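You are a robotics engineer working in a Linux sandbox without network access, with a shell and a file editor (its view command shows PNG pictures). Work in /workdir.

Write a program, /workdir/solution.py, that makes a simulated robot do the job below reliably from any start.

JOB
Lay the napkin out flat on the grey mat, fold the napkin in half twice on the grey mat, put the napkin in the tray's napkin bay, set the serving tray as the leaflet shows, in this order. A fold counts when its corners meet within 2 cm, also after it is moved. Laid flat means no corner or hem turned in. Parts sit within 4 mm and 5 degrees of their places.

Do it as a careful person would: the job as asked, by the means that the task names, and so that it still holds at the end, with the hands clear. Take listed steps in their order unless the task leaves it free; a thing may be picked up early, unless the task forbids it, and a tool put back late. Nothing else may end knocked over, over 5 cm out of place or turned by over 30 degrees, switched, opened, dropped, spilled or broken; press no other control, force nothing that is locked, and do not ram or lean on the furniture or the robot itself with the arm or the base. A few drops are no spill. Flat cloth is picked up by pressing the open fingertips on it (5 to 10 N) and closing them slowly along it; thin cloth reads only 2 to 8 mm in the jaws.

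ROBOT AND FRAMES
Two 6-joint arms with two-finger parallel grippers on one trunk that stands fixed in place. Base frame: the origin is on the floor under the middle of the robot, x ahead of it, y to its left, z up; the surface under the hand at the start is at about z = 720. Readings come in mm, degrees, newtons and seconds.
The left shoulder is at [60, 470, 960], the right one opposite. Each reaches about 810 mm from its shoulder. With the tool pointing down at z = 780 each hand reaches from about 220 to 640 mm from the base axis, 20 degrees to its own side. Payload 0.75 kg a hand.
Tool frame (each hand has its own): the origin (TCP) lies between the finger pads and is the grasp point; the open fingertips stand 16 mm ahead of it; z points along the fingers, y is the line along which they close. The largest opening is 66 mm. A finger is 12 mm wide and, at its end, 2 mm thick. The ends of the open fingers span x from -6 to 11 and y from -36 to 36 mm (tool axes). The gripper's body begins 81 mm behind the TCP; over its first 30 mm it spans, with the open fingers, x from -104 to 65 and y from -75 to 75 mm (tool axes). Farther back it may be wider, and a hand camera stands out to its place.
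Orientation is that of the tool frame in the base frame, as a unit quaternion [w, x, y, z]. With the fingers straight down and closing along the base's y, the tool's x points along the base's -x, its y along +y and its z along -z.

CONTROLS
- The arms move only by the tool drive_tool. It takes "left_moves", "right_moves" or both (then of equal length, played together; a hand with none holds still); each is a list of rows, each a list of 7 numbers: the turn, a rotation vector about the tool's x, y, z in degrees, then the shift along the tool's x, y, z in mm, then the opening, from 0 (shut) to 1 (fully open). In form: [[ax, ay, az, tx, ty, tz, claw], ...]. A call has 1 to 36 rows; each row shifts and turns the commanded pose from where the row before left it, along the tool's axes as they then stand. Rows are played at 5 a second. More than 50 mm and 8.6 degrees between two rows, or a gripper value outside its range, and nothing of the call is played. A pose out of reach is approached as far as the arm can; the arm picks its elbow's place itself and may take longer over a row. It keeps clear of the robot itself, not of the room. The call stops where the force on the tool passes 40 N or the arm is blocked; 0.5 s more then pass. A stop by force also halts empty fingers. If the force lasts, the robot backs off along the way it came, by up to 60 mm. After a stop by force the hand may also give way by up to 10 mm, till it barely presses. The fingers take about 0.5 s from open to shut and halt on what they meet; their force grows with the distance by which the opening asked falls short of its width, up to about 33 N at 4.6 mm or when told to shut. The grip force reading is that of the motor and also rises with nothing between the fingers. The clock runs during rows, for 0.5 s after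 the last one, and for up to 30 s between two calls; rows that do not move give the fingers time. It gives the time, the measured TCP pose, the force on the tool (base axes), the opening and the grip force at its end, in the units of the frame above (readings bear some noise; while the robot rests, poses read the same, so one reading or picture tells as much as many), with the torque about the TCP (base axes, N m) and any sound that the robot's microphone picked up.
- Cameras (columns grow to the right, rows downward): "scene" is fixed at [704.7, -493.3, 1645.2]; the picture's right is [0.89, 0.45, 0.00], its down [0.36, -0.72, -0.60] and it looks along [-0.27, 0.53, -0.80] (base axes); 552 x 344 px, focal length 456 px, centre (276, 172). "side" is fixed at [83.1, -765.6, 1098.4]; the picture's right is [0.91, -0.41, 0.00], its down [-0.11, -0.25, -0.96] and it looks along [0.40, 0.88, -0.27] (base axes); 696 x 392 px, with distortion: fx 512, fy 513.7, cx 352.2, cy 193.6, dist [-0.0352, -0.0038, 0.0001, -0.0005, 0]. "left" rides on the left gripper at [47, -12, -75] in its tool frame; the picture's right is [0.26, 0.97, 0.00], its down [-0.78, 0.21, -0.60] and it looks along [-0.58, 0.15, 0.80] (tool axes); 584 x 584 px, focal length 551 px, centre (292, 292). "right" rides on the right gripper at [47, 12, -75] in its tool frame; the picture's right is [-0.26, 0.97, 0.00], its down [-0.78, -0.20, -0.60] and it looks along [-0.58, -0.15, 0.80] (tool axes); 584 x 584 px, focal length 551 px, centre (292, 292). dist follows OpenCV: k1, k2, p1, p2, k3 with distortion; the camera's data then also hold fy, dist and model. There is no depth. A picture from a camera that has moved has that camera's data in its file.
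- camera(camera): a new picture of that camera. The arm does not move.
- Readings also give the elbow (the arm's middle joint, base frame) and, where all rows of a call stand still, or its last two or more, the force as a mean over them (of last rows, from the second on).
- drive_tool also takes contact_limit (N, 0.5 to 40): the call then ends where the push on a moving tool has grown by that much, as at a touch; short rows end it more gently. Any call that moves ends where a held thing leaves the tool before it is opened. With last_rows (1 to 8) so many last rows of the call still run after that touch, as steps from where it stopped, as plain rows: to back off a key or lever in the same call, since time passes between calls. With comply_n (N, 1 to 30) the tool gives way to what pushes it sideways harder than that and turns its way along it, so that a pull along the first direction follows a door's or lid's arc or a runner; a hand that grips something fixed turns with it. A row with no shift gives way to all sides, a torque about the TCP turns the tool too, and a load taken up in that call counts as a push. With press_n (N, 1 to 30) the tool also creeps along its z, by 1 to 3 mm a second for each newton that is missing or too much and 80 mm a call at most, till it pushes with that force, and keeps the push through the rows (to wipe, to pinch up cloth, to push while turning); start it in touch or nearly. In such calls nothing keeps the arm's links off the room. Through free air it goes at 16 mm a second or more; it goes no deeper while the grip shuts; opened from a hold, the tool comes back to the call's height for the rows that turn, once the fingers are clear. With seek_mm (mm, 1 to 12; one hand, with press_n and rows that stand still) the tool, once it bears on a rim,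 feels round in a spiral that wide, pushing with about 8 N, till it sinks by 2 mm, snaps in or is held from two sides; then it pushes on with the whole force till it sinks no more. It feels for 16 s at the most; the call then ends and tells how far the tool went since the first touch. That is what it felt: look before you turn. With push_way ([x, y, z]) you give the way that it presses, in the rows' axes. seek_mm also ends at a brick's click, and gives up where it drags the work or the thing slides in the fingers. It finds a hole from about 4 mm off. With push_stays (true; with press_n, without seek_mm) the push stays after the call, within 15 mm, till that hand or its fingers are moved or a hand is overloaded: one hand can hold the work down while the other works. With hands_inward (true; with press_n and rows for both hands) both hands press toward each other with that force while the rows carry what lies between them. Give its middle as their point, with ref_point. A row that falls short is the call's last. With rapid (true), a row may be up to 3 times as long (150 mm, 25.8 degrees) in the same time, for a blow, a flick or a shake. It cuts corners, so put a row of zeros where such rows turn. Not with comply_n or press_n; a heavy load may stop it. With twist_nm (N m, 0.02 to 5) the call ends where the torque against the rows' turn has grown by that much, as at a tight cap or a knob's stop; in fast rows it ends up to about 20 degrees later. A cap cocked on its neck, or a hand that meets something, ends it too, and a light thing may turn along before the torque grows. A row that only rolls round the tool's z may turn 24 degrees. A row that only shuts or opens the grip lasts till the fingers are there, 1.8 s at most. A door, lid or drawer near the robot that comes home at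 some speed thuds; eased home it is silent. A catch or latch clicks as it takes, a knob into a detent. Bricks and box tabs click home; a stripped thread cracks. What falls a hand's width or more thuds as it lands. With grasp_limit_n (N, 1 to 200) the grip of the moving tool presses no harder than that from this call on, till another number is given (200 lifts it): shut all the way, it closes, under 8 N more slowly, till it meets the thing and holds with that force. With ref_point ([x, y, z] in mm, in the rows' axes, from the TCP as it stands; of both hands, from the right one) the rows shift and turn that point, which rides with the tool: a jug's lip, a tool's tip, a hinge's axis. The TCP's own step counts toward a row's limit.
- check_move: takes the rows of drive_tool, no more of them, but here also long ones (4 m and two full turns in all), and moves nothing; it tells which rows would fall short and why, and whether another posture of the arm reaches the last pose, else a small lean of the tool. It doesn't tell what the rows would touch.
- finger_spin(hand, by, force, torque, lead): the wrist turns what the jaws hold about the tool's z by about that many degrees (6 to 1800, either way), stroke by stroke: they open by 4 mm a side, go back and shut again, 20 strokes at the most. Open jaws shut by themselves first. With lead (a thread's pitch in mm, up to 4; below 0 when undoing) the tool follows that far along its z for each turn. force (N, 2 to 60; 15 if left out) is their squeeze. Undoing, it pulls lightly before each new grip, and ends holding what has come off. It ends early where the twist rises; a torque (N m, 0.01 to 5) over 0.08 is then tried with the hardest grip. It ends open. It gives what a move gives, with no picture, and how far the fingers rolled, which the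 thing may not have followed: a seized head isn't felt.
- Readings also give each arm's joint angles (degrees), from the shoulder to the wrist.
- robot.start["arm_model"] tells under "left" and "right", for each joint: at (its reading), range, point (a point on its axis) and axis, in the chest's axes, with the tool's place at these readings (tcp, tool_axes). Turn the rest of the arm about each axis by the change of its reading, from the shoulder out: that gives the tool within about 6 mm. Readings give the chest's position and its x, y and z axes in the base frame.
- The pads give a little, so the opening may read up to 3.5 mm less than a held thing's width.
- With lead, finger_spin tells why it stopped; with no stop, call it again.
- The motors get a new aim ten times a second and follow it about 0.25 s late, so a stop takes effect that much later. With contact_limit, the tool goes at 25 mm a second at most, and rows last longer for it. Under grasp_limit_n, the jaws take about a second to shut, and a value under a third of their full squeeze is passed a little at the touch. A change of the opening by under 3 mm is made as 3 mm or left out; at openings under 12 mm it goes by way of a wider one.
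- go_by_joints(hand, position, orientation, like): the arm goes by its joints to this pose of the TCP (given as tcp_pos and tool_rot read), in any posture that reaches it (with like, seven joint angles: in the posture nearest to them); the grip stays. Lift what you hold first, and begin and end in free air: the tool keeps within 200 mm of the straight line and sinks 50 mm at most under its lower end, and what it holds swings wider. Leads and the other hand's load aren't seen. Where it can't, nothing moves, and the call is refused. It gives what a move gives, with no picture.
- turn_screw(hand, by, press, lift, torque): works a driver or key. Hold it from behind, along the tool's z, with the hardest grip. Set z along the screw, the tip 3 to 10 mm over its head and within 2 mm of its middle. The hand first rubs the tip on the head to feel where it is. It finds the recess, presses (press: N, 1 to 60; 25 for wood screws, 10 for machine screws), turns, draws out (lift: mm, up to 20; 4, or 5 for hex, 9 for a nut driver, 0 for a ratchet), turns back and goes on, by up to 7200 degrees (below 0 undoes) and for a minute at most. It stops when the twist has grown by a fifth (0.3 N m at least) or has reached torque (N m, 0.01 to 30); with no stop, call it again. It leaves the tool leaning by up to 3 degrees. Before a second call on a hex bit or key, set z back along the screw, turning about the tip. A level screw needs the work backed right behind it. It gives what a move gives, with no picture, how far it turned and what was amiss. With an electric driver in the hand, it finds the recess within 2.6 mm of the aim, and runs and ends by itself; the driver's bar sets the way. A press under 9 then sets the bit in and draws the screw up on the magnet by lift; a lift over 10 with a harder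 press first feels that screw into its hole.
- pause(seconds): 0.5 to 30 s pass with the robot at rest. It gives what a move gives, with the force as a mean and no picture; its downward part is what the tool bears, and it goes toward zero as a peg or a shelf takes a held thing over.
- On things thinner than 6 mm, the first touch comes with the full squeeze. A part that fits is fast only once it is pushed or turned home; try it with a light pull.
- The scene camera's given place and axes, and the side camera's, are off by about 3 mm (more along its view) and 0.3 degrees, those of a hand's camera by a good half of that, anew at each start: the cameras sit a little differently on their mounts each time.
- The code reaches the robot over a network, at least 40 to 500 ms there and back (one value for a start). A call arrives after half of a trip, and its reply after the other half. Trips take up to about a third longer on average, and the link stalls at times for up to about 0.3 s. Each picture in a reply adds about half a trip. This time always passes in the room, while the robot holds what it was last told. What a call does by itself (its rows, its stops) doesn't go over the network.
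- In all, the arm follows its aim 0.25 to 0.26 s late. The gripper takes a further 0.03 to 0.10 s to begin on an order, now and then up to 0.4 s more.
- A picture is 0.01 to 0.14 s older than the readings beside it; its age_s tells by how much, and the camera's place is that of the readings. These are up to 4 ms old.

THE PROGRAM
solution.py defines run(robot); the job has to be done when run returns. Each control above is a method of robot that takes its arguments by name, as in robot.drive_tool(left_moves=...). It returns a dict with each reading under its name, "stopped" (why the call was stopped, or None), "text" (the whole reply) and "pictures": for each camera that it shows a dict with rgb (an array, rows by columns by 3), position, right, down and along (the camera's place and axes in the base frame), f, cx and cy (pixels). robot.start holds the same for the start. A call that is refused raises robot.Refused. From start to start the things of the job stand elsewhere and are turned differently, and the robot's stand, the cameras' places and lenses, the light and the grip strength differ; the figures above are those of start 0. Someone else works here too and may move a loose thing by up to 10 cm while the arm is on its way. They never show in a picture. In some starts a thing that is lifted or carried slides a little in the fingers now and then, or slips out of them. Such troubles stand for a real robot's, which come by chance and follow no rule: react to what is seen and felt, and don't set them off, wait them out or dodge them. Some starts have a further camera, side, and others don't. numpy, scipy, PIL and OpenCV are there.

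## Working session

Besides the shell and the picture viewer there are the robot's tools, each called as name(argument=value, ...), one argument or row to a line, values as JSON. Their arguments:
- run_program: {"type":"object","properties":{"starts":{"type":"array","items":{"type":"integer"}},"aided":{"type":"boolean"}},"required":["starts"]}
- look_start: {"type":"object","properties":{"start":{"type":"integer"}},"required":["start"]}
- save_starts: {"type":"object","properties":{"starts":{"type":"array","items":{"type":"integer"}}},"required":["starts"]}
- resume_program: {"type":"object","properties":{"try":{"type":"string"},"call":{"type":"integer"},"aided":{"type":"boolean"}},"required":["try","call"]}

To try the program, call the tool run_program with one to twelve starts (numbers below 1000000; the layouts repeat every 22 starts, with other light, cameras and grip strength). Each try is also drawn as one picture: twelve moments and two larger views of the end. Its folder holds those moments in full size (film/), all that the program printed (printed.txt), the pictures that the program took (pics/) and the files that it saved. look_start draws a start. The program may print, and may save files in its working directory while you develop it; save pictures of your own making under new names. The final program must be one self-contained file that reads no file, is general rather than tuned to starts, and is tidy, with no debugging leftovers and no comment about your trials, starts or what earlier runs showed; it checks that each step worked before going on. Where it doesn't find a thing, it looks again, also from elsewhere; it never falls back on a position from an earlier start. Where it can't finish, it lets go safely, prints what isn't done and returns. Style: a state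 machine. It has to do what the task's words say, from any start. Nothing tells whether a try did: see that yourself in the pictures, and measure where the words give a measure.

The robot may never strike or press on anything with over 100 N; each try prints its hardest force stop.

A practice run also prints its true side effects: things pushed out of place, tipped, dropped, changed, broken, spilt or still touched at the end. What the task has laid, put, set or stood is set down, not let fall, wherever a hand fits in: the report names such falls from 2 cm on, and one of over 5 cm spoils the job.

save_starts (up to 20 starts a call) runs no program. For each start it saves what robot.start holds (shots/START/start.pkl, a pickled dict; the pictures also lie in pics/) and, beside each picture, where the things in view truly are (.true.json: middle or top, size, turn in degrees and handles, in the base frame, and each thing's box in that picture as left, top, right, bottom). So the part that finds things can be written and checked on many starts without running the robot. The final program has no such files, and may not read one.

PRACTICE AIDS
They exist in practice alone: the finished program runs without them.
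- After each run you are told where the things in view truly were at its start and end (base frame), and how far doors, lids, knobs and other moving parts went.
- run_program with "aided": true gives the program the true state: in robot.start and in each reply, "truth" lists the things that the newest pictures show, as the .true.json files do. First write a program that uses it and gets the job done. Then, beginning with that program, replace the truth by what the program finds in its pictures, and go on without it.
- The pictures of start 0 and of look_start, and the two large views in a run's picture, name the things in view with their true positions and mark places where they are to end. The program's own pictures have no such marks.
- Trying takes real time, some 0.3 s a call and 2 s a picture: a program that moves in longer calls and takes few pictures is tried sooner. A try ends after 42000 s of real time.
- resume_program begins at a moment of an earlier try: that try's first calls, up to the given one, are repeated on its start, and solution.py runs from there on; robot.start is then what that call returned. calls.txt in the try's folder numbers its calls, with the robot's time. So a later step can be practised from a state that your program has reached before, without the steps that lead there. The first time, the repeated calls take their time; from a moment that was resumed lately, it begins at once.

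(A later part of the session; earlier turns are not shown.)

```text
        """How far an outline keeps inside the mat and off the tray."""
        return np.minimum(self.mat.margin(outline), -self.tray.margin(outline)).min(-1)

    def pressable(self, spots):
        return (self.tray.margin(spots) < -45) & (norm((spots - self.left.shoulder)[..., :2]) < 640) & (spots[..., 0] > 235)

    def shift(self, napkin, size, cost):
        """Slide the napkin by that spot and way which bring it to the frame of least cost; it turns as it trails the fingers."""
        frame = napkin.frame
        spots = napkin.points[np.abs(napkin.depth(napkin.points) - 32) < CELL]
        spots = spots[self.pressable(spots)]
        if not len(spots):
            raise Trouble("the napkin cannot be slid from where it lies")
        spots = spots[np.unique(bearing(spots - frame.middle) // 9, return_index=True)[1], None, None]
        lever, lead = norm(spots - frame.middle), bearing(spots - frame.middle)
        skew, run = np.arange(-56.0, 57, 4)[:, None], np.arange(20.0, 330, 8)
        trail = lever + frame.size @ frame.size / 12 / lever
        turned = skew - 2 * np.degrees(np.arctan(np.tan(np.radians(skew) / 2) * np.exp(-run / trail)))
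        goals = spots + heading(lead + skew) * run[:, None]
        ends = Frame(goals - heading(lead + turned) * lever[..., None], frame.yaw + turned, size)
< truncated lines 267-407 >
...and not V('stand', 1, 1, 0, 0))
                return "fold_first"
            outs = unit(hem[[0, -1]] - hem[[-1, 0]])
            spots = np.array([hem[end * 34] + np.cross(unit(hem[end] - hem[end * 70]), UP) * 30 * end for end in (1, -1)])
            goals = spots + (outs + self.crease * 0.3) * (lack + 25)
            free = np.flatnonzero(self.pressable(spots) & self.pressable(goals))
            if pulls == 3 or lack < 0 or not len(free):
                break
            end = free[pulls % len(free)]
            self.body.slide(left, spots[end], goals[end])
        raise Trouble("the left hem does not lie open")

    def fold_first(self):
        """Lift the napkin by the line between the hands and draw it down taut, so that the halves lie on each other."""
        body, left, right = self.body, self.left, self.right
        far, near = right.within_reach(min(595, self.tray.middle[0] + 212), 762), right.within_reach(336, 712)
        way, span, rise = unit(near - far), NAPKIN - 55, 10
        crease = np.cross(way, UP)
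        R = turn(0, 0, wrap(bearing(crease) - bearing(left.pose[1][:, 1]) + 90, 180)) @ left.pose[1]

        def pair(share, height):
            grip = at(far + (near - far) * share, TABLE + height)
            lean = np.interp(height, (36, 58, 84), (48, 58, 72))
            ahead = span + TIP * np.sin(np.radians(lean))
            return left.poised(grip + crease * ahead + rise * UP, R), right.pointing(grip, bearing(crease), lean)

        level = right.tips + unit(at(left.tips - right.tips, 0)) * span + rise * UP
        body.go(left, left.poised(level, left.pose[1]), speed=130)
        body.go_both([left.poised(at(level, TABLE + 205 + rise), left.pose[1]), pair(0.0, 205)[0]],
                     [right.pointing(at(right.place, TABLE + 205), bearing(self.crease), 72), pair(0.0, 205)[1]], speed=130)
        body.wait(1.0)
        nap('hang'); log('   span', round(norm(left.tips - right.tips)), round(span), left.force, right.force, left.width, right.width)  #D
        keys = (0.03, 172), (0.18, 156), (0.42, 136), (0.62, 102), (0.8, 62), (0.93, 40), (1.0, 36)
        body.go_both(*zip(*[pair(*key) for key in keys]), speed=100)
        nap('laid')  #D
        if not left.holds or not right.holds:
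            raise Trouble("the napkin slipped from a hand")
        body.grip(right, 30, 2)
        body.go(right, *[(right.place - crease * back + up * UP, right.pose[1], None) for back, up in ((34, 4), (48, 75))], speed=130)
        body.go(right, self.rest(right), speed=230)
        nap('free')  #D
        body.go(left, left.poised(at(left.tips + way * 20, TABLE + 16), left.pose[1]), speed=80)
        body.let_go(left, way * 15)
        self.napkin_place, self.napkin_yaw = near + crease * NAPKIN / 2 - way * NAPKIN / 4, bearing(-way)
        return "settle_strip"

    def look_at_folded(self, size):
        """See the folded napkin, whose frame has its x axis pointing away from the last fold, and check its size."""
        napkin = self.look_down(self.napkin_place, 480, wide=size[1] > 300)
        frame = napkin.align(self.napkin_yaw)
        self.napkin_yaw = frame.yaw
        if np.abs(frame.size - size).max() > 40:
            raise Trouble("the fold is not straight")
        return napkin

    def strip_room(self, frame):
        """How much room is to spare, at the tightest place, for folding the strip where it lies."""
        shoulder = at(self.left.shoulder, TABLE)
        return np.min([self.clearance(frame.outline) - 6, -self.tray.margin(frame.place(45, -NAPKIN / 2)) - 62,
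                       568 - norm(frame.place(45, -NAPKIN / 2 - 150) - shoulder),
                       625 - norm(frame.place(45, NAPKIN / 2 + 120) - shoulder), frame.place(-NAPKIN / 4, 150)[..., 0] - 310], 0)

    def settle_strip(self):
        """Slide the folded strip wholly onto the mat, to where the hand can fold it."""
        for _ in range(5):
            self.strip = self.look_at_folded((NAPKIN / 2, NAPKIN))
            log('   room', round(self.strip_room(self.strip.frame)))  #D
            if self.strip_room(self.strip.frame) > 0:
                return "check_strip"
            self.shift(self.strip, (NAPKIN / 2, NAPKIN), lambda frame: -2 * np.minimum(self.strip_room(frame), 22))
        raise Trouble("the folded strip cannot be brought onto the mat")

    def overhang(self, napkin, spot, yaw, hem):
        """The folded napkin's length that way through a spot, and how far it reaches past the hem of its top layer."""
        length, end = napkin.extent(spot, yaw)
        return length, wrap(end - 10 - (0 if self.red_hems[hem] else CHECK / 2), CHECK) + 10

    def check_strip(self):
        """Check that the corners meet at both ends of the strip."""
        frame, self.strip_gaps = self.strip.frame, {}
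        for hem, side in (("right", -1), ("left", 1)):
            spot = frame.place(frame.size[0] / 2 - 56, side * (frame.size[1] / 2 - 56))
            width, bare = self.overhang(self.strip, spot, frame.yaw, "far")
            if width + 0.5 * bare < 174 and self.visits["check_strip"] < 4:
                # The crease has flopped back onto the strip.
                log('   flopped', hem, round(width))  #D
                self.body.wipe(self.left, frame.place(frame.size[0] / 2 + 205 - 2 * width, side * 160, CLOTH), -heading(frame.yaw))
                return "settle_strip"
            self.strip_gaps[hem] = np.array([self.overhang(self.strip, spot, frame.yaw + 90 * side, hem)[1], max(bare, 2 * width - NAPKIN, 2 * (178 - width))])
            log('   strip', hem, round(width), round(bare), self.strip_gaps[hem])  #D
        rel('strip', heading(frame.yaw + 90))  #D
        if max(map(norm, self.strip_gaps.values())) > O('strip', 16):
            raise Trouble("the corners of the first fold do not meet")
        return "take_end"

    def take_edge(self, spot, way, depth, slant, least):
        """Raise an arch in the edge that faces against that way, and close on all its layers; returns where it was taken."""
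        body, left, side = self.body, self.left, np.cross(way, UP)
        R = left.standing(spot + way * 26, bearing(way))
        self.level = body.arch(left, spot + way * 26, R)
        body.go(left, (left.place + 55 * UP - way * 25 + side * 12, R, JAW))
        _D.tag = 'arch!'  #D
        mouth = arch_mouth(body.view(left), at(spot + side * 8, TABLE), way) + side * 2.5
        body.scoop(left, at(mouth, self.level + 1.5), way, depth, slant)
        body.check_grip(left, least, -way * 25)
        return mouth

    def take_end(self):
        """Take the strip's right end near its corners."""
        corners, edge = self.strip.corners()[0], self.strip.hem(self.strip.frame.yaw + 180)
        way = unit(edge[20:170].mean(0) - edge[-170:-20].mean(0))
        rel('start', way)  #D
        end, goal = (corners[first] + unit(corners[last] - corners[first]) * 137 for first, last in ((0, 1), (3, 2)))
        mouth = self.take_edge(end, way, 10, 45, 1.55)
        self.fold = mouth, way, (goal - mouth) @ way, 4 + 0.4 * (end - mouth) @ np.cross(way, UP)
        return "fold_second"

    def fold_second(self):
        """Carry the strip's right end over onto its left one, turned so that the side that is not held trails."""
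        body, left, (mouth, way, length, aside) = self.body, self.left, self.fold

        def stop(run, height, pitch, yaw=0.0):
            spot = mouth + (way + np.cross(way, UP) * aside / length) * run
            return left.poised(at(spot, TABLE + height), facing(bearing(way) - 90 + yaw, 0, pitch))

        body.go(left, stop(25, 40, 36), speed=100); pic(body, left, 'lifted')  #D
        y = V('yaw2', 0, 25)  #D
        keys = (75, 75, 20, 0), (190, 165, 0, y), (250, 130, -15, y), (308, 72, -30, y / 2)
        body.go(left, *[stop(*key) for key in keys], speed=100)
        pic(body, left, 'nearly')  #D
        body.trace(left, [stop(*key)[:2] for key in np.linspace(keys[-1], (length - 16, 18, -34, 0), 7)[1:]])
        nap('laid2'); rel('laid', way); log('   tips', round((left.tips - mouth) @ way - length), round((left.tips - mouth) @ np.cross(way, UP)), round(left.tips[2]), round(length))  #D
        pic(body, left, 'landed')  #D
        body.let_go(left, way * 25)
        self.napkin_place, self.napkin_yaw = self.strip.frame.middle + way * NAPKIN / 4, bearing(way)
        self.flaps = 0
        return "check_square"

    def look_at_square(self, level):
        """See the twice folded napkin from four sides; returns its frame and its heights on a grid from its inmost corner."""
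        left, views = self.left, []
        out = heading(left.azimuth(self.napkin_place))
        for back, aside in ((60, -60), (160, 0), (60, 60)):
            eyes = [self.napkin_place + 350 * UP - out * (back + more) + np.cross(UP, out) * aside for more in range(0, 300, 20)]
            stops = filter(None, (left.sighting(eye, self.napkin_place, bearing(out)) for eye in eyes))
            self.body.go(left, next(stops, None) or left.overlooking(self.napkin_place, 400), speed=230)
            _D.tag = 'stereo'  #D
            views.append(self.body.view(left))
        self.body.go(left, left.overlooking(self.napkin_place, 450, (0, 90, -90, 155, -155)), speed=230)
        _D.tag = 'stereo'  #D
        views.append(self.body.view(left))
        self.square = Lying(views + views[-1:] * 3, level + 5)      # the view from straight above outvotes the others
        frame = self.square.align(self.napkin_yaw)
        self.napkin_place, self.napkin_yaw = frame.middle, frame.yaw
        steps = np.arange(0, NAPKIN / 2, CELL)
        nap('square', False); rel('end', heading(frame.yaw)); log('   frame', frame.middle, frame.size, round(frame.yaw))  #D
        return frame, relief(views, frame.place(steps - frame.size[0] / 2, frame.size[1] / 2 - steps[:, None], level))

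    def corner_gap(self, heights):
        """How far apart the four corners of the folded napkin lie, at the most."""
        frame = self.square.frame
        spot = frame.place(frame.size[0] / 2 - 48, 48 - frame.size[1] / 2)
        length, bare_end = self.overhang(self.square, spot, frame.yaw, "right")
        width, bare_side = self.overhang(self.square, spot, frame.yaw - 90, "near")
        gap = np.hypot(max(bare_end + self.strip_gaps["right"][0], 2 * (length - 185)), max(bare_side, 1.4 * (width - 184)))
        log('   GAP', round(gap), 'true', max(gaps()) if _D.truth else '', np.round([length, bare_end, width, bare_side]), 'inside', np.percentile(heights[28:-4, 25:-4], (50, 90, 98)), 'corner', np.median(heights[-12:-4, -12:-4]))  #D
        return gap

    def check_square(self):
        """Check that the halves lie flat on each other; the corner that was not held may lie turned back on top."""
        frame, heights = self.look_at_square(TABLE)
        steps = np.arange(len(heights)) * CELL
        rise = (heights - np.minimum.accumulate(np.where(steps > 24, heights, np.inf), 1))[:, steps < 110]
        raised = (rise.max(1) > 7) & (steps < 168)
        row = np.flatnonzero(~raised & (steps >= 90))[0] - 13
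        if steps[row] > 64 and self.flaps < 3:
            crest = rise[row].argmax()
            edge = np.flatnonzero(rise[row, :crest] < rise[row, crest] / 2)[-1]
            self.flap = steps[edge], steps[row], heights[row, crest] - rise[row, crest]
            log('   flap', np.array(self.flap), heights[row, 10:55].astype(int).tolist())  #D
            return "open_flap"
        if self.corner_gap(heights) > O('square', 24):
            raise Trouble("the corners of the second fold do not meet")
        return "stow"

    def open_flap(self):
        """Take the turned corner by its hem and lay it out."""
        body, left, frame, (u, v, base) = self.body, self.left, self.square.frame, self.flap
        self.flaps += 1

        def place(u, v, height):
            return frame.place(u - frame.size[0] / 2, frame.size[1] / 2 - v, TABLE + height)

        body.nip(left, place(u + 11, v - 3, base + 3), facing(frame.yaw - 72, 0, 6), 44)
        first, last = np.array([u + 11, v - 3, base + 3, 18, 6]), np.array([np.hypot(u, v) + 2, 24, 14, 88, -42])
        arc = np.array([10, 6, 0.45 * norm((last - first)[:2]), 0, 0])
        keys = [first + (last - first) * (1 - np.cos(angle)) / 2 + arc * np.sin(angle) for angle in np.linspace(0, np.pi, 13)[1:]]
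        for stretch in (keys[:-2], keys[-2:]):
            body.trace(left, [left.poised(place(*key[:3]), facing(frame.yaw - 90 + key[3], 0, key[4]))[:2] for key in stretch])
        pic(body, left, 'opened'); log('   arc', round(arc[2]), 'end', left.tips - place(*last[:3]))  #D
        nap('laid3')  #D
        body.let_go(left, heading(frame.yaw + 90) * 25)
        return "check_square"

    def stow(self):
        """Take the folded napkin by its fold and draw it over the tray's rim into the bay, as far as the hand reaches."""
        body, left, frame, bay = self.body, self.left, self.square.frame, self.bay
        edge, way = frame.place(-frame.size[0] / 2, 0, self.level), heading(frame.yaw)
        if self.visits["stow"] == 1 and V('plain', 1, 0, 1):
            body.scoop(left, edge - 0.5 * UP, way, 18, 55)
            body.check_grip(left, 2.15, -way * 25)
        else:
            self.take_edge(at(edge, CLOTH), way, 18, 55, 2.15)
        nap('pinched3'); rel('pinched', way)  #D
        ys = np.arange(min(bay.own(edge)[1] - 60, 250), -91, -5)
        last = ys[norm((bay.place(0, ys) - left.shoulder)[:, :2]) < 672][-1]
        stops = [left.poised(at(edge - way * 10, TABLE + 55), facing(frame.yaw - 90, 0, 30))]
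        stops += [left.poised(bay.place(0, y, TABLE + height), facing(bay.yaw, 0, 25))
                  for y, height in ((ys[0], 62), (135, 68), ((135 + last) / 2, 58), (last, 24))]
        body.go(left, *stops, speed=90)
        nap('in')  #D
        body.let_go(left)
        self.napkin_place, self.napkin_yaw, self.nudges = bay.place(0, last + 85), bay.yaw + 90, 0
        return "check_bay"

    def check_bay(self):
        """Slide the napkin until it lies wholly in the bay."""
        body, bay = self.body, self.bay
        frame, heights = self.look_at_square(BAY_FLOOR)
        log('   bay margin', round(bay.margin(self.square.outline).min()), bay.own(frame.middle), round(frame.yaw - 90 - bay.yaw), np.percentile(heights[15:-8, 25:-8], (50, 90, 98)))  #D
        if bay.margin(self.square.outline).min() > 3 or self.nudges > 3:
            if self.corner_gap(heights) > O('bay', 17):
                raise Trouble("the corners have shifted on the way to the bay")
            return "find_parts"
        way = bay.middle - frame.middle
        spot = frame.middle + unit(way) * 52 + (BAY_FLOOR + 2 - TABLE) * UP
        arm, self.nudges = self.nearest_arm(spot + way), self.nudges + 1
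        body.go(body.other(arm), self.rest(body.other(arm)), speed=230)
        body.slide(arm, spot, spot + way)
        body.go(arm, self.rest(arm), speed=230)
        return "check_bay"
```

```bash
cd /workdir; cat src/h_job.py src/z_dev.py mk.sh; wc -l src/*.py
```

```text
# ------------------------------------------------------------------ the job

# For each pair of survey pictures and each hand: place, lean and yaw.
SURVEY = [(((300, 330, 1080), -10, -30), ((230, -280, 1050), -5, 10)),
          (((250, 170, 1060), 0, 10), ((330, -330, 1020), -15, 60)),
          (((430, 330, 980), -15, -95), ((260, -170, 940), 5, -20)),
          (((330, 110, 940), 15, -40), ((470, -330, 960), 0, 110)),
          (((300, 420, 1150), -15, -5), ((300, -40, 1030), 5, 20)),
          (((480, 380, 1200), -25, 100), ((380, -60, 930), 25, 70)),
          (((400, 30, 960), 20, 0), ((300, -400, 1000), 0, 30)),
          (((480, 120, 1000), 10, -130), ((380, -330, 900), 15, 40))]

# Where the job goes on after a trouble in each state.
FALLBACK = dict(survey="survey", find_napkin="find_napkin", lift_napkin="find_napkin", shake_out="take_hem", pass_tip="take_hem", take_hem="take_hem",
                lay_double="take_hem", take_neighbour="lift_napkin", lay_flat="take_hem", spread="lift_napkin",
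                mark_hem="spread", hand_over_hem="spread", pinch_hem="spread", fold_first="spread", settle_strip="lift_napkin", check_strip="lift_napkin", take_end="settle_strip",
                fold_second="settle_strip", check_square="lift_napkin", open_flap="check_square", stow="check_square", check_bay="lift_napkin",
                find_parts="find_parts", choose_way="find_parts", aim_at_seat="find_parts", take_part="find_parts",
                carry_part="put_back", seat_part="put_back", stand_part="put_back", put_back="find_parts",
                check_part="find_parts", press_cap="find_parts", check_tray="find_parts")
# How often these states are tried before the napkin is taken up anew.
TRIES = dict(pass_tip=8, take_hem=12, spread=3, settle_strip=6, check_square=7)


class Job(NapkinSteps, TraySteps):
    """The state machine."""

    def __init__(self, body):
        self.body, self.left, self.right = body, body.left, body.right
        self.tray = self.mat = self.napkin_place = None
        self.napkin_yaw, self.red_hems = 0.0, {}
        self.troubles, self.fallback, self.visits = 0, "survey", Counter()
        self.missed, self.wanted = np.zeros(3), None
        self.parts = all_parts()

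    @property
    def bay(self):
        return Frame(self.tray.place(-40, 0), self.tray.yaw, (232, 250))

    def survey(self):
        """Look at the table from many sides, calibrate the arms by it and find the tray and the mat."""
        body, views = self.body, []
        for left, right in SURVEY:
            body.go_both([self.left.aim(*left, JAW)], [self.right.aim(*right, JAW)], speed=240)
            views += [body.view(arm) for arm in body.arms]
        miss, rays = calibrate(body.arms, views)
        if miss > 0.6 or min(rays) < 100:
            raise Trouble("the hands' pictures do not fit together")
        self.tray = find_tray(views)
        self.mat = find_mat(views, self.tray)
        self.napkin_place = Lying(views, TABLE + 25).frame.middle
        body.move({arm: [arm.aim((490, 190 * arm.side, 960), 20)] for arm in body.arms})
        for arm in body.arms:
            body.feel_friction(arm)
        return "lift_napkin"

    def free_hands(self, keeper=None):
        """Set down what the hands hold, but for the keeper, and raise them."""
        body = self.body
        for arm in body.arms:
            if arm is keeper:
                continue
            if arm.holds and not keeper:
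                out = at(arm.place - arm.shoulder, 0)
                spot = arm.shoulder + unit(out) * min(norm(out), 710)
                if arm.place[2] > TABLE + 250:
                    spot = arm.within_reach(420, 700 if arm is self.right else 400)
                body.go(arm, (at(spot, min(arm.place[2], TABLE + 60)), None, None), speed=130)
            body.grip(arm, JAW, 2)
            body.go(arm, arm.aim(at(arm.place + [0, 60 * arm.side, 0], max(arm.place[2], TABLE + 200)), 40))

    def recover(self):
        """Make ready for the state that follows a trouble."""
        holder = next((arm for arm in self.body.arms if arm.holds), None)
        if self.fallback == "put_back" and self.part.is_in(self.move[0]):
            return self.fallback
        if self.fallback in ("find_parts", "put_back"):
            for arm in self.body.arms:
                if arm.opening == 0:
                    self.body.grip(arm, min(arm.width + 14, JAW), 2)
            return "find_parts"
        if self.fallback == "take_hem" and holder:
            self.free_hands(holder)
            self.body.go(holder, holder.aim(at(holder.place, max(holder.place[2], TABLE + 300)), 70))
            return self.fallback
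        self.free_hands()
        return "lift_napkin" if self.fallback == "take_hem" else self.fallback

    def run(self, state="survey"):
        while state and self.troubles <= O('troubles', 40):
            _D.state = state; _D.tag = ''; save_state(self, state); log(f'== {state} t={_D.now} real={time.time() - _D.t0:.0f}')  #D
            if state == O('until', None) and _D.calls > _D.begun: return  #D
            self.visits[state] += 1
            if self.visits[state] > TRIES.get(state, np.inf):
                log('!!', state, 'too often')  #D
                self.troubles, self.fallback, state = self.troubles + 1, "lift_napkin", "recover"
            try:
                state = getattr(self, state)()
            except (Trouble, self.body.robot.Refused) as trouble:
                print(f"{state}: {trouble}")
                log('!!', state, trouble)  #D
                self.troubles, self.fallback, state = self.troubles + 1, FALLBACK.get(state, self.fallback), "recover"


# ==== development only ====
import pickle, time, os, io, json, traceback
np.set_printoptions(suppress=True, precision=1, linewidth=220)
class _D: n = 0; truth = {}; t0 = time.time(); now = 0; last = None; tag = ''; calls = 0; variant = 0; opt = {}; state = ''
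class _Spy:
    def __init__(s, robot):
        s._r = robot; s.start = robot.start; s.Refused = robot.Refused; _D.last = robot.start; _D.t0 = time.time()
        for t in robot.start.get('truth') or []: _D.truth[t['name']] = t
    def __getattr__(s, name):
        f = getattr(s._r, name)
        def call(**kw):
            if time.time() - _D.t0 > O('real', 2400): raise SystemError('out of real time')
            _D.calls += 1; r = f(**kw)
            for t in r.get('truth') or []: _D.truth[t['name']] = t
            if 'time' in r: _D.now = r['time']; _D.last = r
            open('text.txt','a').write(f'--- {_D.calls} {name} {[(k,len(v) if isinstance(v,list) else v) for k,v in kw.items()]}\n'+r.get('text','')+'\n')
            for k in r:
                if 'out of reach' in k: log('   SHORT', k[:10], r[k])
            if r.get('stopped'): log('   STOP', name, r['stopped'][:110])
            if name == 'camera':
                p = dict(r['pictures'][kw['camera']])
                p.update(cam=kw['camera'], tag=_D.tag, state=_D.state, truth=r.get('truth'), calls=_D.calls, cal={a.name: (a.offsets, a.mount) for a in _D.body.arms},
                         read={k: v for k, v in _D.last.items() if k not in ('pictures', 'text', 'truth', 'arm_model')})
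                pickle.dump(p, open(f'p{_D.n:03d}.pkl', 'wb')); _D.n += 1
            return r
        return call
def log(*a):
    with open('log.txt', 'a') as f: print(f'[{_D.calls}]', *a, file=f)
def dev_body(robot):
    if 'arm_model' not in robot.start: robot.start['arm_model'] = pickle.load(open('/workdir/shots/0/start.pkl', 'rb'))['arm_model']
    _D.body = Body(_Spy(robot)); return _D.body
def show(arm, tag=''):
    p = arm.place; lean, yaw, side = arm.stance(*arm.pose); yaw += arm.azimuth(p)
    log(tag, arm.name, p, f'lean {lean:.1f} side {side:.1f} yaw {yaw:.1f} w {arm.width}', 'F', arm.force)
def pic(b, cam, tag=''):
    _D.tag = tag; v = b.view(cam); _D.tag = ''; return v
def corners(): return np.array(_D.truth['napkin']['own_corners'], float)
def gaps():
    c = corners(); return [int(norm(c[i] - c[j])) for i, j in ((0, 1), (1, 2), (2, 3), (3, 0), (0, 2), (1, 3))]
def nap(tag='', look=True):
    if not _D.truth: return
    if look and O('side', 0): pic(_D.body, 'side', tag + '_s')
    if look: pic(_D.body, 'scene', tag)
    t = _D.truth.get('napkin')
    if t: log(tag, 'NAP', corners().astype(int).tolist(), 'open', t['lies_open'], 'top', t['top_z'], 'gaps', gaps())
def rel(tag, way):
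    if not _D.truth: return
    c = corners(); c = (c - c.mean(0)) @ np.array([np.cross(way, UP), way, UP]).T
    log('   rel', tag, '(crease,way,up)', np.round(c).astype(int).tolist())
def off(part, foot):
    t = _D.truth.get(part.name)
    return '' if t is None or foot is None else foot - np.array(t['centre']) + part.height / 2 * UP
def seat_error(part):
    t, tray = _D.truth.get(part.name), _D.truth.get('serving tray')
    if t is None: return ''
    if part.is_cap: base = np.array(_D.truth[part.seat.name]['centre']) + part.seat.height / 2 * UP
    else: base = Frame(tray['centre'], tray['yaw'] + 90, (1, 1)).place(WELLS_X, part.seat, TRAY_TOP)
    return 'TRUE', np.array(t['centre']) - part.height / 2 * UP - base, 'tilt', t['tilt'], tray['centre'][:2]
def start_no(): return int(os.getcwd().split('start')[-1].split('_')[0])
class _P(pickle.Pickler):
    def persistent_id(s, o):
        if isinstance(o, Arm): return ('arm', o.name)
        if isinstance(o, Body): return ('body',)
        if globals().get(type(o).__name__) is type(o) and type(o).__module__ == Arm.__module__: return ('obj', type(o).__name__, o.__dict__)
class _U(pickle.Unpickler):
    def persistent_load(s, k):
        if k[0] == 'arm': return getattr(_D.body, k[1])
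        if k[0] == 'body': return _D.body
        o = object.__new__(globals()[k[1]]); o.__dict__.update(k[2]); return o
def save_state(job, name):
    arms = [(a.offsets, a.mount, a.command, a.opening, a.lag, a.slack, a.friction) for a in _D.body.arms]
    _P(open(f's{_D.calls:04d}_{name}.pkl', 'wb')).dump((name, _D.calls, arms, {k: v for k, v in job.__dict__.items()}, _D.truth))
def fix_shapes(job):
    new = all_parts()
    for a, b in zip(new, job.parts): a.foot, a.seated, a.setter, a.pressed = b.foot, b.seated, getattr(b, 'setter', None), getattr(b, 'pressed', b.seated or a.pressed)
    if getattr(job, 'part', None): job.part = next(p for p in new if p.name == job.part.name)
    job.parts = new
def load_state(job, path):
    name, _D.calls, arms, d, truth = _U(open(path, 'rb')).load(); job.__dict__.update(d); fix_shapes(job); _D.truth = {**truth, **_D.truth}
    for a, v in zip(_D.body.arms, arms): a.offsets, a.mount, a.command, a.opening, a.lag, a.slack, a.friction = (*v, *[np.zeros(6), np.ones(6)][len(v) - 5:])
    return name
def order():
    """options of this run; resumed runs take theirs in turn from the queue"""
    plan = json.load(open('/workdir/plan.json')); opt = dict(plan.get('all', {}))
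    if _D.first['time'] > 1:
        for n, o in enumerate(plan['queue']):
            if o['start'] != start_no(): continue
            try: os.mkdir(f'/workdir/var/{n}'); opt.update(o); break
            except FileExistsError: pass
        else: raise SystemError('no order')
    return opt
def O(key, default): return _D.opt.get(key, default)
def V(key, *values): return _D.opt.get(key, values[(start_no() // 22 + _D.variant) % len(values)])
def hangs(job, tag='hang'):
    if not _D.truth: return
    nap(tag); c = corners(); a = unit(at(job.left.tips - job.right.tips, 0))
    log('      along/across/down', np.round((c - job.left.tips) @ np.array([a, np.cross(a, UP), -UP]).T).astype(int).tolist())
def peek(job, frame):
    c = frame.place(frame.size[0] / 2 - 10, 10 - frame.size[1] / 2); left = job.left
    try:
        job.body.go(left, left.overlooking(c, 190), speed=230); pic(job.body, left, 'close!')
        for a, e in ((0, 35), (20, 35), (40, 35), (20, 45), (50, 45)):
            stop = left.sighting(c + 200 * (heading(frame.yaw + a) * np.cos(np.radians(e)) + UP * np.sin(np.radians(e))), c)
            if stop and stop[0][2] > TABLE + 35: job.body.go(left, (stop[0] + 60 * UP, stop[1], JAW), stop, speed=230); pic(job.body, left, 'low!'); job.body.go(left, (stop[0] + 90 * UP, None, JAW)); break
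    except Trouble as t: log('   peek', t)
cd /workdir; F=""; for n in "$@"; do F="$F dev/$n.py"; done; cat src/[a-y]_*.py src/z_dev.py $F > solution.py; python3 -m py_compile solution.py
   687 src/a_core.py
    71 src/b_calib.py
   108 src/c_plan.py
   205 src/d_cloth_sight.py
   103 src/e_part_sight.py
   646 src/f_cloth.py
   385 src/g_parts.py
   104 src/h_job.py
   107 src/z_dev.py
  2416 total
```

```bash
cd /workdir; sed -n 258,412p src/f_cloth.py
```

```text
            raise Trouble("the napkin cannot be slid from where it lies")
        spots = spots[np.unique(bearing(spots - frame.middle) // 9, return_index=True)[1], None, None]
        lever, lead = norm(spots - frame.middle), bearing(spots - frame.middle)
        skew, run = np.arange(-56.0, 57, 4)[:, None], np.arange(20.0, 330, 8)
        trail = lever + frame.size @ frame.size / 12 / lever
        turned = skew - 2 * np.degrees(np.arctan(np.tan(np.radians(skew) / 2) * np.exp(-run / trail)))
        goals = spots + heading(lead + skew) * run[:, None]
        ends = Frame(goals - heading(lead + turned) * lever[..., None], frame.yaw + turned, size)
        costs = cost(ends) + 0.02 * run + 0.006 * skew ** 2 + 1e4 * ~self.pressable(goals)
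        best = np.unravel_index(costs.argmin(), costs.shape)
        log('   shift', spots[best[0], 0, 0], goals[best], 'skew', skew[best[1]], 'to', ends.middle[best], round(ends.yaw[best]))  #D
        self.body.slide(self.left, spots[best[0], 0, 0], goals[best], turned[best])
        self.napkin_place, self.napkin_yaw = ends.middle[best], ends.yaw[best]

    def pull(self, napkin, way, moved=0.0):
        """Slide the napkin straight that way by its leading edge."""
        way, middle = at(way, 0), napkin.points.mean(0) + moved
        spots = napkin.points[napkin.depth(napkin.points) > 30] + moved
        spots = spots[self.pressable(spots) & self.pressable(spots + way)]
        if not len(spots):
            raise Trouble("the napkin cannot be slid from where it lies")
        spot = spots[np.argmax((spots - middle) @ way - 2 * norm(np.cross(spots - middle, way)))]
        log('   pull', spot, way)  #D
        self.body.slide(self.left, spot, spot + way)
        self.napkin_place = napkin.frame.middle + moved + way

    def flat_cost(self, frame):
        """The open napkin should lie clear on the mat, and close to the right arm."""
        return 0.07 * norm(frame.middle - self.right.shoulder) - np.minimum(self.clearance(frame.outline), 24) \
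            + np.maximum(240 - frame.corners[..., 0].min(-1), 0)

    def turn_out(self, corner, out, cut):
        """Lift a corner that lies tucked under, and set it down tip first."""
        body, left = self.body, self.left
        spot = corner - out * (2 * cut + 14)
        yaws = [left.handy(spot, bearing(out), most) for most in (90, 60, 45, 30, 15, 0)]
        R = left.standing(spot, next((yaw for yaw in yaws if left.can_stand(spot, yaw)), yaws[-1]))
        body.pinch(left, spot, R, 50, within=4)
        body.go(left, left.poised(spot + out * 20 + 45 * UP, turn(np.cross(out, UP) * 25) @ R), speed=100)
        nap('ear'); pic(body, left, 'ear')  #D
        body.go(left, left.poised(spot + out * 12 + 24 * UP, R), speed=100)
        body.smooth_out(left, -out * 20)

    def spread(self):
        """Slide the napkin onto the mat and work out its ripples and turned corners."""
        tugs = stretches = 0
        ears = np.zeros(4, int)
        for _ in range(16):
            napkin = self.look_down(self.napkin_place, wide=True)
            if napkin.share < (0.84 if tugs else 0.7):
                raise Trouble("the napkin does not lie open")
            if self.clearance(napkin.outline) < 6:
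                self.shift(napkin, (NAPKIN, NAPKIN), self.flat_cost)
                continue
            corners, hems, cuts = napkin.corners()
            lacks = NAPKIN - norm(corners - np.roll(corners, 1, 0))
            short, long = sorted(corners[2:] - corners[:2], key=norm)
            log('   sides', NAPKIN - lacks, 'cuts', np.round(cuts), 'diagonals', round(norm(short)), round(norm(long)))  #D
            open_wide, worst = napkin.share > 0.94 and lacks.max() < 12, cuts.argmax()
            if cuts.max() < 13 and norm(long) - norm(short) > 10 and stretches < 2:
                # Ripples shorten one diagonal; they are drawn out from both of its ends.
                stretches, way = stretches + 1, unit(short) * 50
                self.pull(napkin, way)
                self.pull(napkin, -way, moved=way)
            elif open_wide and cuts.max() < 13:
                self.flat = napkin
                return "mark_hem"
            elif open_wide and ears[worst] < 4:
                ears[worst] += 1
                out = -unit(hems[worst].sum(0))
                log('   ear', worst, ears[worst])  #D
                spot = corners[worst] - out * (2 * cuts[worst] + 20)
                if norm((spot - self.left.shoulder)[:2]) > 665:
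                    self.pull(napkin, unit(at(self.left.shoulder - spot, 0)) * 70)
                elif ears[worst] % 2 and self.left.can_stand(spot + out * 35, self.left.handy(spot, bearing(out) + 90)):
                    self.body.wipe(self.left, spot, out)
                else:
                    self.turn_out(corners[worst], out, cuts[worst])
            elif tugs < 2 and not open_wide:
                tugs, worst = tugs + 1, np.argmax(cuts + np.maximum(lacks, np.roll(lacks, -1)).clip(0))
                self.pull(napkin, unit(napkin.frame.middle - corners[worst]) * 80)
            else:
                break
        raise Trouble("the napkin does not lie flat")

    def pinch_middle(self, spot, across, R, flat=True):
        """Pinch the napkin close by a spot on its middle line, which has a red stripe on one side and a light one on the other."""
        body, left = self.body, self.left
        if flat:
            body.go(left, (spot - R[:, 2] * TIP + 50 * UP, R, JAW), speed=180)
            _D.tag = 'line!'  #D
            red = red_stripe(body.view(left), spot + UP, across)
            self.red_side = self.red_side or np.sign(red)
            log('   line off', round(wrap(red - self.red_side * CHECK / 4, CHECK), 1))  #D
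            spot = spot + across * wrap(red - self.red_side * CHECK / 4, CHECK)
        body.pinch(left, spot, R, 40 if flat else 50, within=1.5)
        nap('pinched')  #D

    def mark_hem(self):
        """Pinch a crease into the middle of the left hem, so that it bends just there when the right one is raised."""
        body, left, corners = self.body, self.left, self.flat.corners()[0]
        self.crease, self.red_side = unit(corners[2:].mean(0) - corners[:2].mean(0)), None
        yaw, spot = bearing(self.crease), corners[2:].mean(0) - self.crease * 18
        # Each hem halves a stripe, and the opposite hem one of the other colour.
        for first, second, way in (("left", "right", yaw), ("far", "near", yaw - 90)):
            ends = [self.flat.extent(corners.mean(0) + heading(out) * 125, out)[1] for out in (way, way + 180)]
            self.red_hems[first] = abs(wrap(ends[0], CHECK)) < abs(wrap(ends[1], CHECK))
            self.red_hems[second] = not self.red_hems[first]
            log('   hems', first, wrap(np.array(ends), CHECK))  #D
        if left.can_stand(spot, yaw):
            self.pinch_middle(spot, np.cross(self.crease, UP), left.standing(spot, yaw))
            if V('stand', 1, 1, 0, 0):
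                body.let_go(left)
            else:
                body.smooth_out(left, np.zeros(3))
        return "hand_over_hem"

    def hand_over_hem(self):
        """Pinch the middle of the right hem and give it, doubled, to the right hand."""
        body, left, right, crease = self.body, self.left, self.right, self.crease
        yaw, spot = bearing(crease), self.flat.corners()[0][:2].mean(0) + crease * 14
        self.pinch_middle(spot, np.cross(crease, UP), left.standing(spot, yaw - 180, 15))
        meeting = next(p for p in spot - np.outer(range(4, 500, 2), crease) if norm((p - right.shoulder)[:2]) < 766)
        raised, R = at(meeting, TABLE + 210), left.pose[1]
        grip, level, _ = right.pointing(raised - 22 * UP, yaw, 76)
        body.go_both([left.poised(at(spot, TABLE + 105), R), left.poised(at(spot, raised[2]), R), left.poised(raised, facing(yaw - 180, 35))],
                     [(grip - level[:, 2] * gap, level, JAW) for gap in (170, 140, 100)], speed=110)
        body.settle(left, raised - left.pose[1][:, 2] * TIP, tries=1)
        nap('offered')  #D
        self.close_on(right, left.tips - 20 * UP - level[:, 2] * 3, level, level[:, 2] * 85)
        body.grip(left, 40, 2)
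        body.go(left, (left.place + crease * 40 + 60 * UP, None, JAW))
        return "pinch_hem"

    def pinch_hem(self):
        """Pinch the middle of the left hem too; a pleat in it is first drawn out by a corner."""
        left, right = self.left, self.right
        for pulls in range(4):
            napkin = self.look_down(right.tips + self.crease * 250, beyond=right.tips[1] + 220)
            hem = napkin.hem(bearing(self.crease))
            lack, middle = NAPKIN - len(hem), len(hem) // 2
            log('   corners', hem[0], hem[-1], len(hem))  #D
            if lack > 150:
                break
            if -16 < lack < (32 if V('stand', 1, 1, 0, 0) else 16):
                ways = unit(hem[[middle - 50, middle + 10]] - hem[[middle - 10, middle + 50]])
                across = unit(ways.sum(0))
                spot = hem[middle] + np.cross(across, UP) * 17
                self.pinch_middle(spot, across, left.standing(spot, bearing(across) + 90), flat=ways[0] @ ways[1] > 0.97 and not V('stand', 1, 1, 0, 0))
                return "fold_first"
            outs = unit(hem[[0, -1]] - hem[[-1, 0]])
            spots = np.array([hem[end * 34] + np.cross(unit(hem[end] - hem[end * 70]), UP) * 30 * end for end in (1, -1)])
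            goals = spots + (outs + self.crease * 0.3) * (lack + 25)
            free = np.flatnonzero(self.pressable(spots) & self.pressable(goals))
            if pulls == 3 or lack < 0 or not len(free):
```

```bash
cd /workdir; cat src/d_cloth_sight.py; cat dev/main.py
```

```text
# ------------------------------------------------------- seeing the napkin

NAPKIN = 372.0      # length of a hem
CHECK = NAPKIN / 12.5   # period of its pattern


def redness(rgb):
    r, g, b = np.moveaxis(rgb / (rgb.sum(-1, keepdims=True) + 40), -1, 0)
    return r - g - 1.6 * np.abs(g - b - 0.004) - np.maximum(g - b - 0.025, 0)


def checks(red):
    """The red checks of the napkin and the pink ones that adjoin them."""
    pink = cv2.morphologyEx((red > 0.028).astype(np.uint8), cv2.MORPH_OPEN, disc(3))
    strong = cv2.morphologyEx((red > 0.085).astype(np.uint8), cv2.MORPH_OPEN, disc(3))
    _, labels = cv2.connectedComponents(pink)
    return np.isin(labels, np.unique(labels[(strong > 0) & (pink > 0)])).astype(np.uint8)


def outline_in(view, distance):
    """Where a picture shows the napkin (1), something else (0) or nothing that can be told (-1)."""
    per_mm = view.focal[0] / distance
    mask = cv2.morphologyEx(checks(redness(balanced(view))), cv2.MORPH_CLOSE, disc(24 * per_mm))
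    mask = cv2.dilate(mask, disc(6 * per_mm)).astype(np.int8)
    mask[view.free() == 0] = -1
    return mask


def sample(image, pixels, outside):
    u = np.round(pixels).astype(int)
    inside = (u >= 0).all(-1) & (u < image.shape[1::-1]).all(-1)
    return np.where(inside, image[np.where(inside, u[..., 1], 0), np.where(inside, u[..., 0], 0)], outside)


def red_stripe(view, spot, way):
    """How far that way from a spot the middle of the nearest red stripe lies."""
    steps, rows = np.arange(-44.0, 45.0), np.arange(-30.0, 31.0, 2)[:, None]
    red = view.shows(redness(balanced(view)), spot + rows[..., None] * np.cross(way, UP) + steps[:, None] * way)
    weights = np.isfinite(red) * np.cos(steps / 90 * np.pi) ** 2 * np.cos(rows / 64 * np.pi) + 1e-9
    red = np.clip(np.nan_to_num(red), 0, 0.25)
    wave = ((red - np.average(red, 1, weights, keepdims=True)) * weights).sum(0) @ np.exp(-2j * np.pi / CHECK * steps)
    return -CHECK * np.angle(wave) / (2 * np.pi)


def arch_mouth(view, spot, way):
    """The shadow under an arch in a hem that runs across that way, close by the spot."""
    points = spot + np.arange(-26.0, 17.0)[:, None, None] * way + np.arange(-28.0, 29.0)[:, None] * np.cross(way, UP)
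    light = cv2.GaussianBlur(np.nan_to_num(view.shows(view.rgb[..., 0], points), nan=255), (0, 0), 3)
    log('   mouth', points.reshape(-1, 3)[light.argmin()] - spot, round(light.min() / np.median(light[0]), 2))  #D
    if light.min() > 0.8 * np.median(light[0]):
        raise Trouble("the hem did not rise")
    return points.reshape(-1, 3)[light.argmin()]


def relief(views, points):
    """How high over a grid of points the views agree best on the pattern."""
    images, heights, misfits = [np.log(balanced(view) + 20) for view in views], np.arange(-4.0, 40), []
    with warnings.catch_warnings(action="ignore"):
        for height in heights:
            layers = np.array([view.shows(image, points + height * UP) for view, image in zip(views, images)])
            layers -= np.nanmean(layers + 0 * layers.sum(0), (1, 2), keepdims=True)
            misfits.append(cv2.GaussianBlur(np.fmin(np.sqrt(np.nanvar(layers, 0, ddof=1).sum(-1)), 0.3), (0, 0), 2))
    return ndimage.median_filter(heights[np.argmin(misfits, 0)], 5)


class Hanging:
    """The lower end of the hanging napkin, carved out by its outlines in several views."""

    def __init__(self, views, grip):
        self.views = views
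        self.masks = [outline_in(view, norm(view.eye[:2] - grip[:2])) for view in views]
        span = np.arange(-170, 171, 4.0)
        grid = np.stack(np.meshgrid(grip[0] + span, grip[1] + span, np.arange(max(grip[2] - 600, TABLE + 40), grip[2] - 80, 4.0),
                                    indexing="ij"), -1)
        votes = np.array([sample(mask, view.project(grid), -1) for view, mask in zip(views, self.masks)])
        labels, _ = ndimage.label((votes != 0).all(0) & ((votes > 0).sum(0) >= 2), np.ones((3, 3, 3)))
        sizes = np.bincount(labels.ravel(), minlength=2)[1:]
        log('   voxels', sorted(sizes)[-3:])  #D
        if sizes.max() < 200:
            raise Trouble("the napkin is not seen hanging from the hand")
        self.tip = self.lowest(grid[np.isin(labels, 1 + np.flatnonzero(sizes > 0.05 * sizes.max()))])
        # Seen edge-on, the very tip is too thin to show, so one view may miss it.
        self.tip = self.lowest(grid[(norm(grid - self.tip) < 38) & ((votes > 0).sum(0) >= 2)])
        self.sure = all(sample(mask, view.project(self.tip - 12 * UP), -1) >= 0 for view, mask in zip(views, self.masks))

    @staticmethod
    def lowest(points):
        points = points[points[:, 2] < points[:, 2].min() + 3]
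        return points[np.argmin(norm(points - np.median(points, 0)))] + UP

    def section(self, height):
        """The middle of the napkin that far above its tip, and the way from there to one of its hems."""
        middle = self.tip
        for level in np.linspace(0, height, int(height / 6) + 1)[1:]:
            middle = at(middle, self.tip[2] + level)
            acrosses, middles, halves = [], [], []
            steps = np.arange(-level * 1.5 - 15, level * 1.5 + 15)
            for view, mask in zip(self.views, self.masks):
                across = unit(np.cross(UP, middle - view.eye))
                runs, count = ndimage.label(sample(mask, view.project(middle + steps[:, None] * across), -1) > 0)
                if count:
                    run = steps[runs == runs[runs > 0][np.argmin(np.abs(steps[runs > 0]))]]
                    acrosses.append(across[:2])
                    middles.append(run.mean())
                    halves.append(max(np.ptp(run) / 2 - 3, 0))
            if len(acrosses) < 2:
                raise Trouble("the napkin's tip is not seen clearly")
            middle = middle + at(np.linalg.lstsq(acrosses, middles, rcond=None)[0], 0)
        ways = np.array([heading(a) for a in range(0, 180, 3)])
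        shares = np.abs(ways[:, :2] @ np.transpose(acrosses))
        lengths = np.minimum(shares @ halves / (shares ** 2).sum(1), 1.1 * height)
        best = np.argmin(norm(shares * lengths[:, None] - halves))
        return middle, ways[best] * lengths[best]


class Lying:
    """The outline and pattern of the napkin where it lies, from views above it."""

    def __init__(self, views, level=TABLE + 1):
        self.level, points = level, plan(level)
        images = [balanced(view) for view in views]
        self.red = mosaic(views, map(redness, images), points)
        pink, strong = (cv2.morphologyEx((self.red > least).astype(np.uint8), cv2.MORPH_OPEN, disc(3))
                        for least in (0.026, 0.085))
        pink &= cv2.dilate(strong, disc(44 / CELL))
        labels, _ = ndimage.label(cv2.morphologyEx(pink, cv2.MORPH_CLOSE, disc(34 / CELL)))
        sizes = np.bincount(labels.ravel(), minlength=2)[1:] * CELL ** 2
        if sizes.max() < 0.04 * NAPKIN ** 2:
            raise Trouble("the napkin is not seen")
        self.mask = self.with_white_checks(labels == 1 + sizes.argmax(), mosaic(views, [rgb.min(-1) for rgb in images], points))
        self.share = self.mask.sum() * CELL ** 2 / NAPKIN ** 2
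        self.points = points[self.mask]
        self.outline = points[self.mask & ~ndimage.binary_erosion(self.mask)]
        self.hidden = points[self.mask & ndimage.binary_dilation(np.isnan(self.red), iterations=3)]
        middle, size, yaw = cv2.minAreaRect(self.outline[:, :2].astype(np.float32))
        self.frame = Frame(middle, wrap(yaw, 90), np.array(size if abs(wrap(yaw, 180)) < 45 else size[::-1]) + CELL)

    @staticmethod
    def with_white_checks(mask, light):
        """Add the light patches on the border of the coloured checks, unless they reach far out as the table does."""
        gap = ndimage.distance_transform_edt(~mask) * CELL
        ground = smoothed(np.where((gap > 14) & (gap < 30), light, np.nan), 10)
        patches, _ = ndimage.label((gap > 0) & (light > 1.3 * ground) & (light > 0.5 * np.nanpercentile(light[mask], 80)))
        mask = mask | ~np.isin(patches, [0, *np.unique(patches[gap > 20])])
        labels, _ = ndimage.label(cv2.morphologyEx(mask.astype(np.uint8), cv2.MORPH_OPEN, disc(3)))
        return ndimage.binary_fill_holes(labels == 1 + np.bincount(labels.ravel())[1:].argmax())

    def depth(self, spots):
        """How far inside the outline the spots lie."""
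        cells = np.moveaxis(np.asarray(spots)[..., :2] - PLAN_CORNER, -1, 0) / CELL
        return ndimage.map_coordinates(ndimage.distance_transform_edt(self.mask) * CELL, cells.reshape(2, -1), order=1)

    def stripes(self, spot, yaws, reach=36.0):
        """Strength and phase, as complex numbers, of the stripes that cross each yaw round a spot."""
        offsets, red = self.points - at(spot, self.level), np.nan_to_num(np.clip(self.red[self.mask], 0, 0.25))
        near = norm(offsets) < reach
        if not near.any():
            raise Trouble("the napkin lies out of shape")
        weights = np.cos(norm(offsets[near]) / reach * np.pi / 2)
        red = (red[near] - np.average(red[near], weights=weights)) * weights / weights.sum()
        return np.exp(-2j * np.pi / CHECK * np.array([heading(yaw) for yaw in yaws]) @ offsets[near].T) @ red

    def threads(self, spot, yaws, reach=36.0):
        """That one of the yaws along which the threads run round a spot."""
        return yaws[np.argmax(np.abs(self.stripes(spot, yaws, reach)) + np.abs(self.stripes(spot, yaws + 90, reach)))]

    def extent(self, spot, yaw):
        """The length along the thread through a spot that runs about that way, and how far past a red stripe's middle it ends."""
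        yaw = self.threads(spot, yaw + np.arange(-12, 12.1, 0.5), 44)
        runs, sides = Frame(spot, yaw, self.frame.size).own(self.points).T
        lanes = [runs[np.abs(sides - side) < 1.5] for side in range(-15, 16, 3)]
        near, far = np.median([(lane.min(initial=0), lane.max(initial=0)) for lane in lanes], 0)
        return far - near, far + CHECK * np.angle(self.stripes(spot, [yaw], 44)[0]) / (2 * np.pi)

    def corner(self, outward):
        """The corner that points about that way: its place, the ways of its hems and how much is cut off it."""
        point = self.outline[np.argmax(self.outline @ heading(outward))]
        near = self.points[norm(self.points - point) < 50]
        yaw = self.threads(near.mean(0), bearing(near.mean(0) - point) - 45 + np.arange(-30.0, 31.0))
        hems = heading([yaw, yaw + 90])
        place = at((np.min(near @ hems.T, 0) - CELL / 2) @ hems, self.level)
        return place, hems, norm(self.outline - place).min()

    def corners(self):
        """What corner() tells, for all four in the order of the frame's."""
        return [np.array(values) for values in zip(*[self.corner(self.frame.yaw + angle) for angle in (-135, -45, 45, 135)])]

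    def hem(self, outward):
        """A point for each millimetre of the hem that faces that way, from its right end on."""
        first, last = (self.corner(outward + angle)[0] for angle in (-55, 55))
        along = unit(last - first)
        out = np.cross(along, UP)
        runs, rises = (self.outline - first) @ along, (self.outline - first) @ out
        steps = np.arange(30, norm(last - first) - 25, 15)
        knots = np.array([first, *(first + along * step + out * rises[np.abs(runs - step) < 4].max() for step in steps), last])
        done = np.concatenate([[0], np.cumsum(norm(np.diff(knots, axis=0)))])
        return np.stack([np.interp(np.arange(done[-1]), done, column) for column in knots.T], -1)

    def align(self, yaw):
        """Take the side that is nearest to that yaw for the frame's x axis."""
        quarters = round((yaw - self.frame.yaw) / 90)
        self.frame = Frame(self.frame.middle, self.frame.yaw + 90 * quarters, np.roll(self.frame.size, quarters))
        return self.frame
def order():
    """options of this run; resumed runs take theirs in turn from the queue"""
    plan = json.load(open('/workdir/plan.json')); opt = dict(plan.get('all', {}))
    if _D.first['time'] > 1:
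        for n, o in enumerate(plan['queue']):
            if o['start'] != start_no(): continue
            try: os.mkdir(f'/workdir/var/{n}'); opt.update(o); break
            except FileExistsError: pass
        else: raise SystemError('no order')
    return opt
def O(key, default): return _D.opt.get(key, default)
def run(robot):
    _D.first = dict(robot.start); _D.opt = order(); job = Job(dev_body(robot)); state = 'survey'
    if 'state' in _D.opt: state = load_state(job, _D.opt['state']); state = O('begin', state); job.troubles = 0
    _D.begun = _D.calls; log('options', _D.opt)
    try: job.run(state)
    except Exception: log(traceback.format_exc()); print(traceback.format_exc()[-40:])
    log(f'== end t={_D.now} real={time.time() - _D.t0:.0f}')
```

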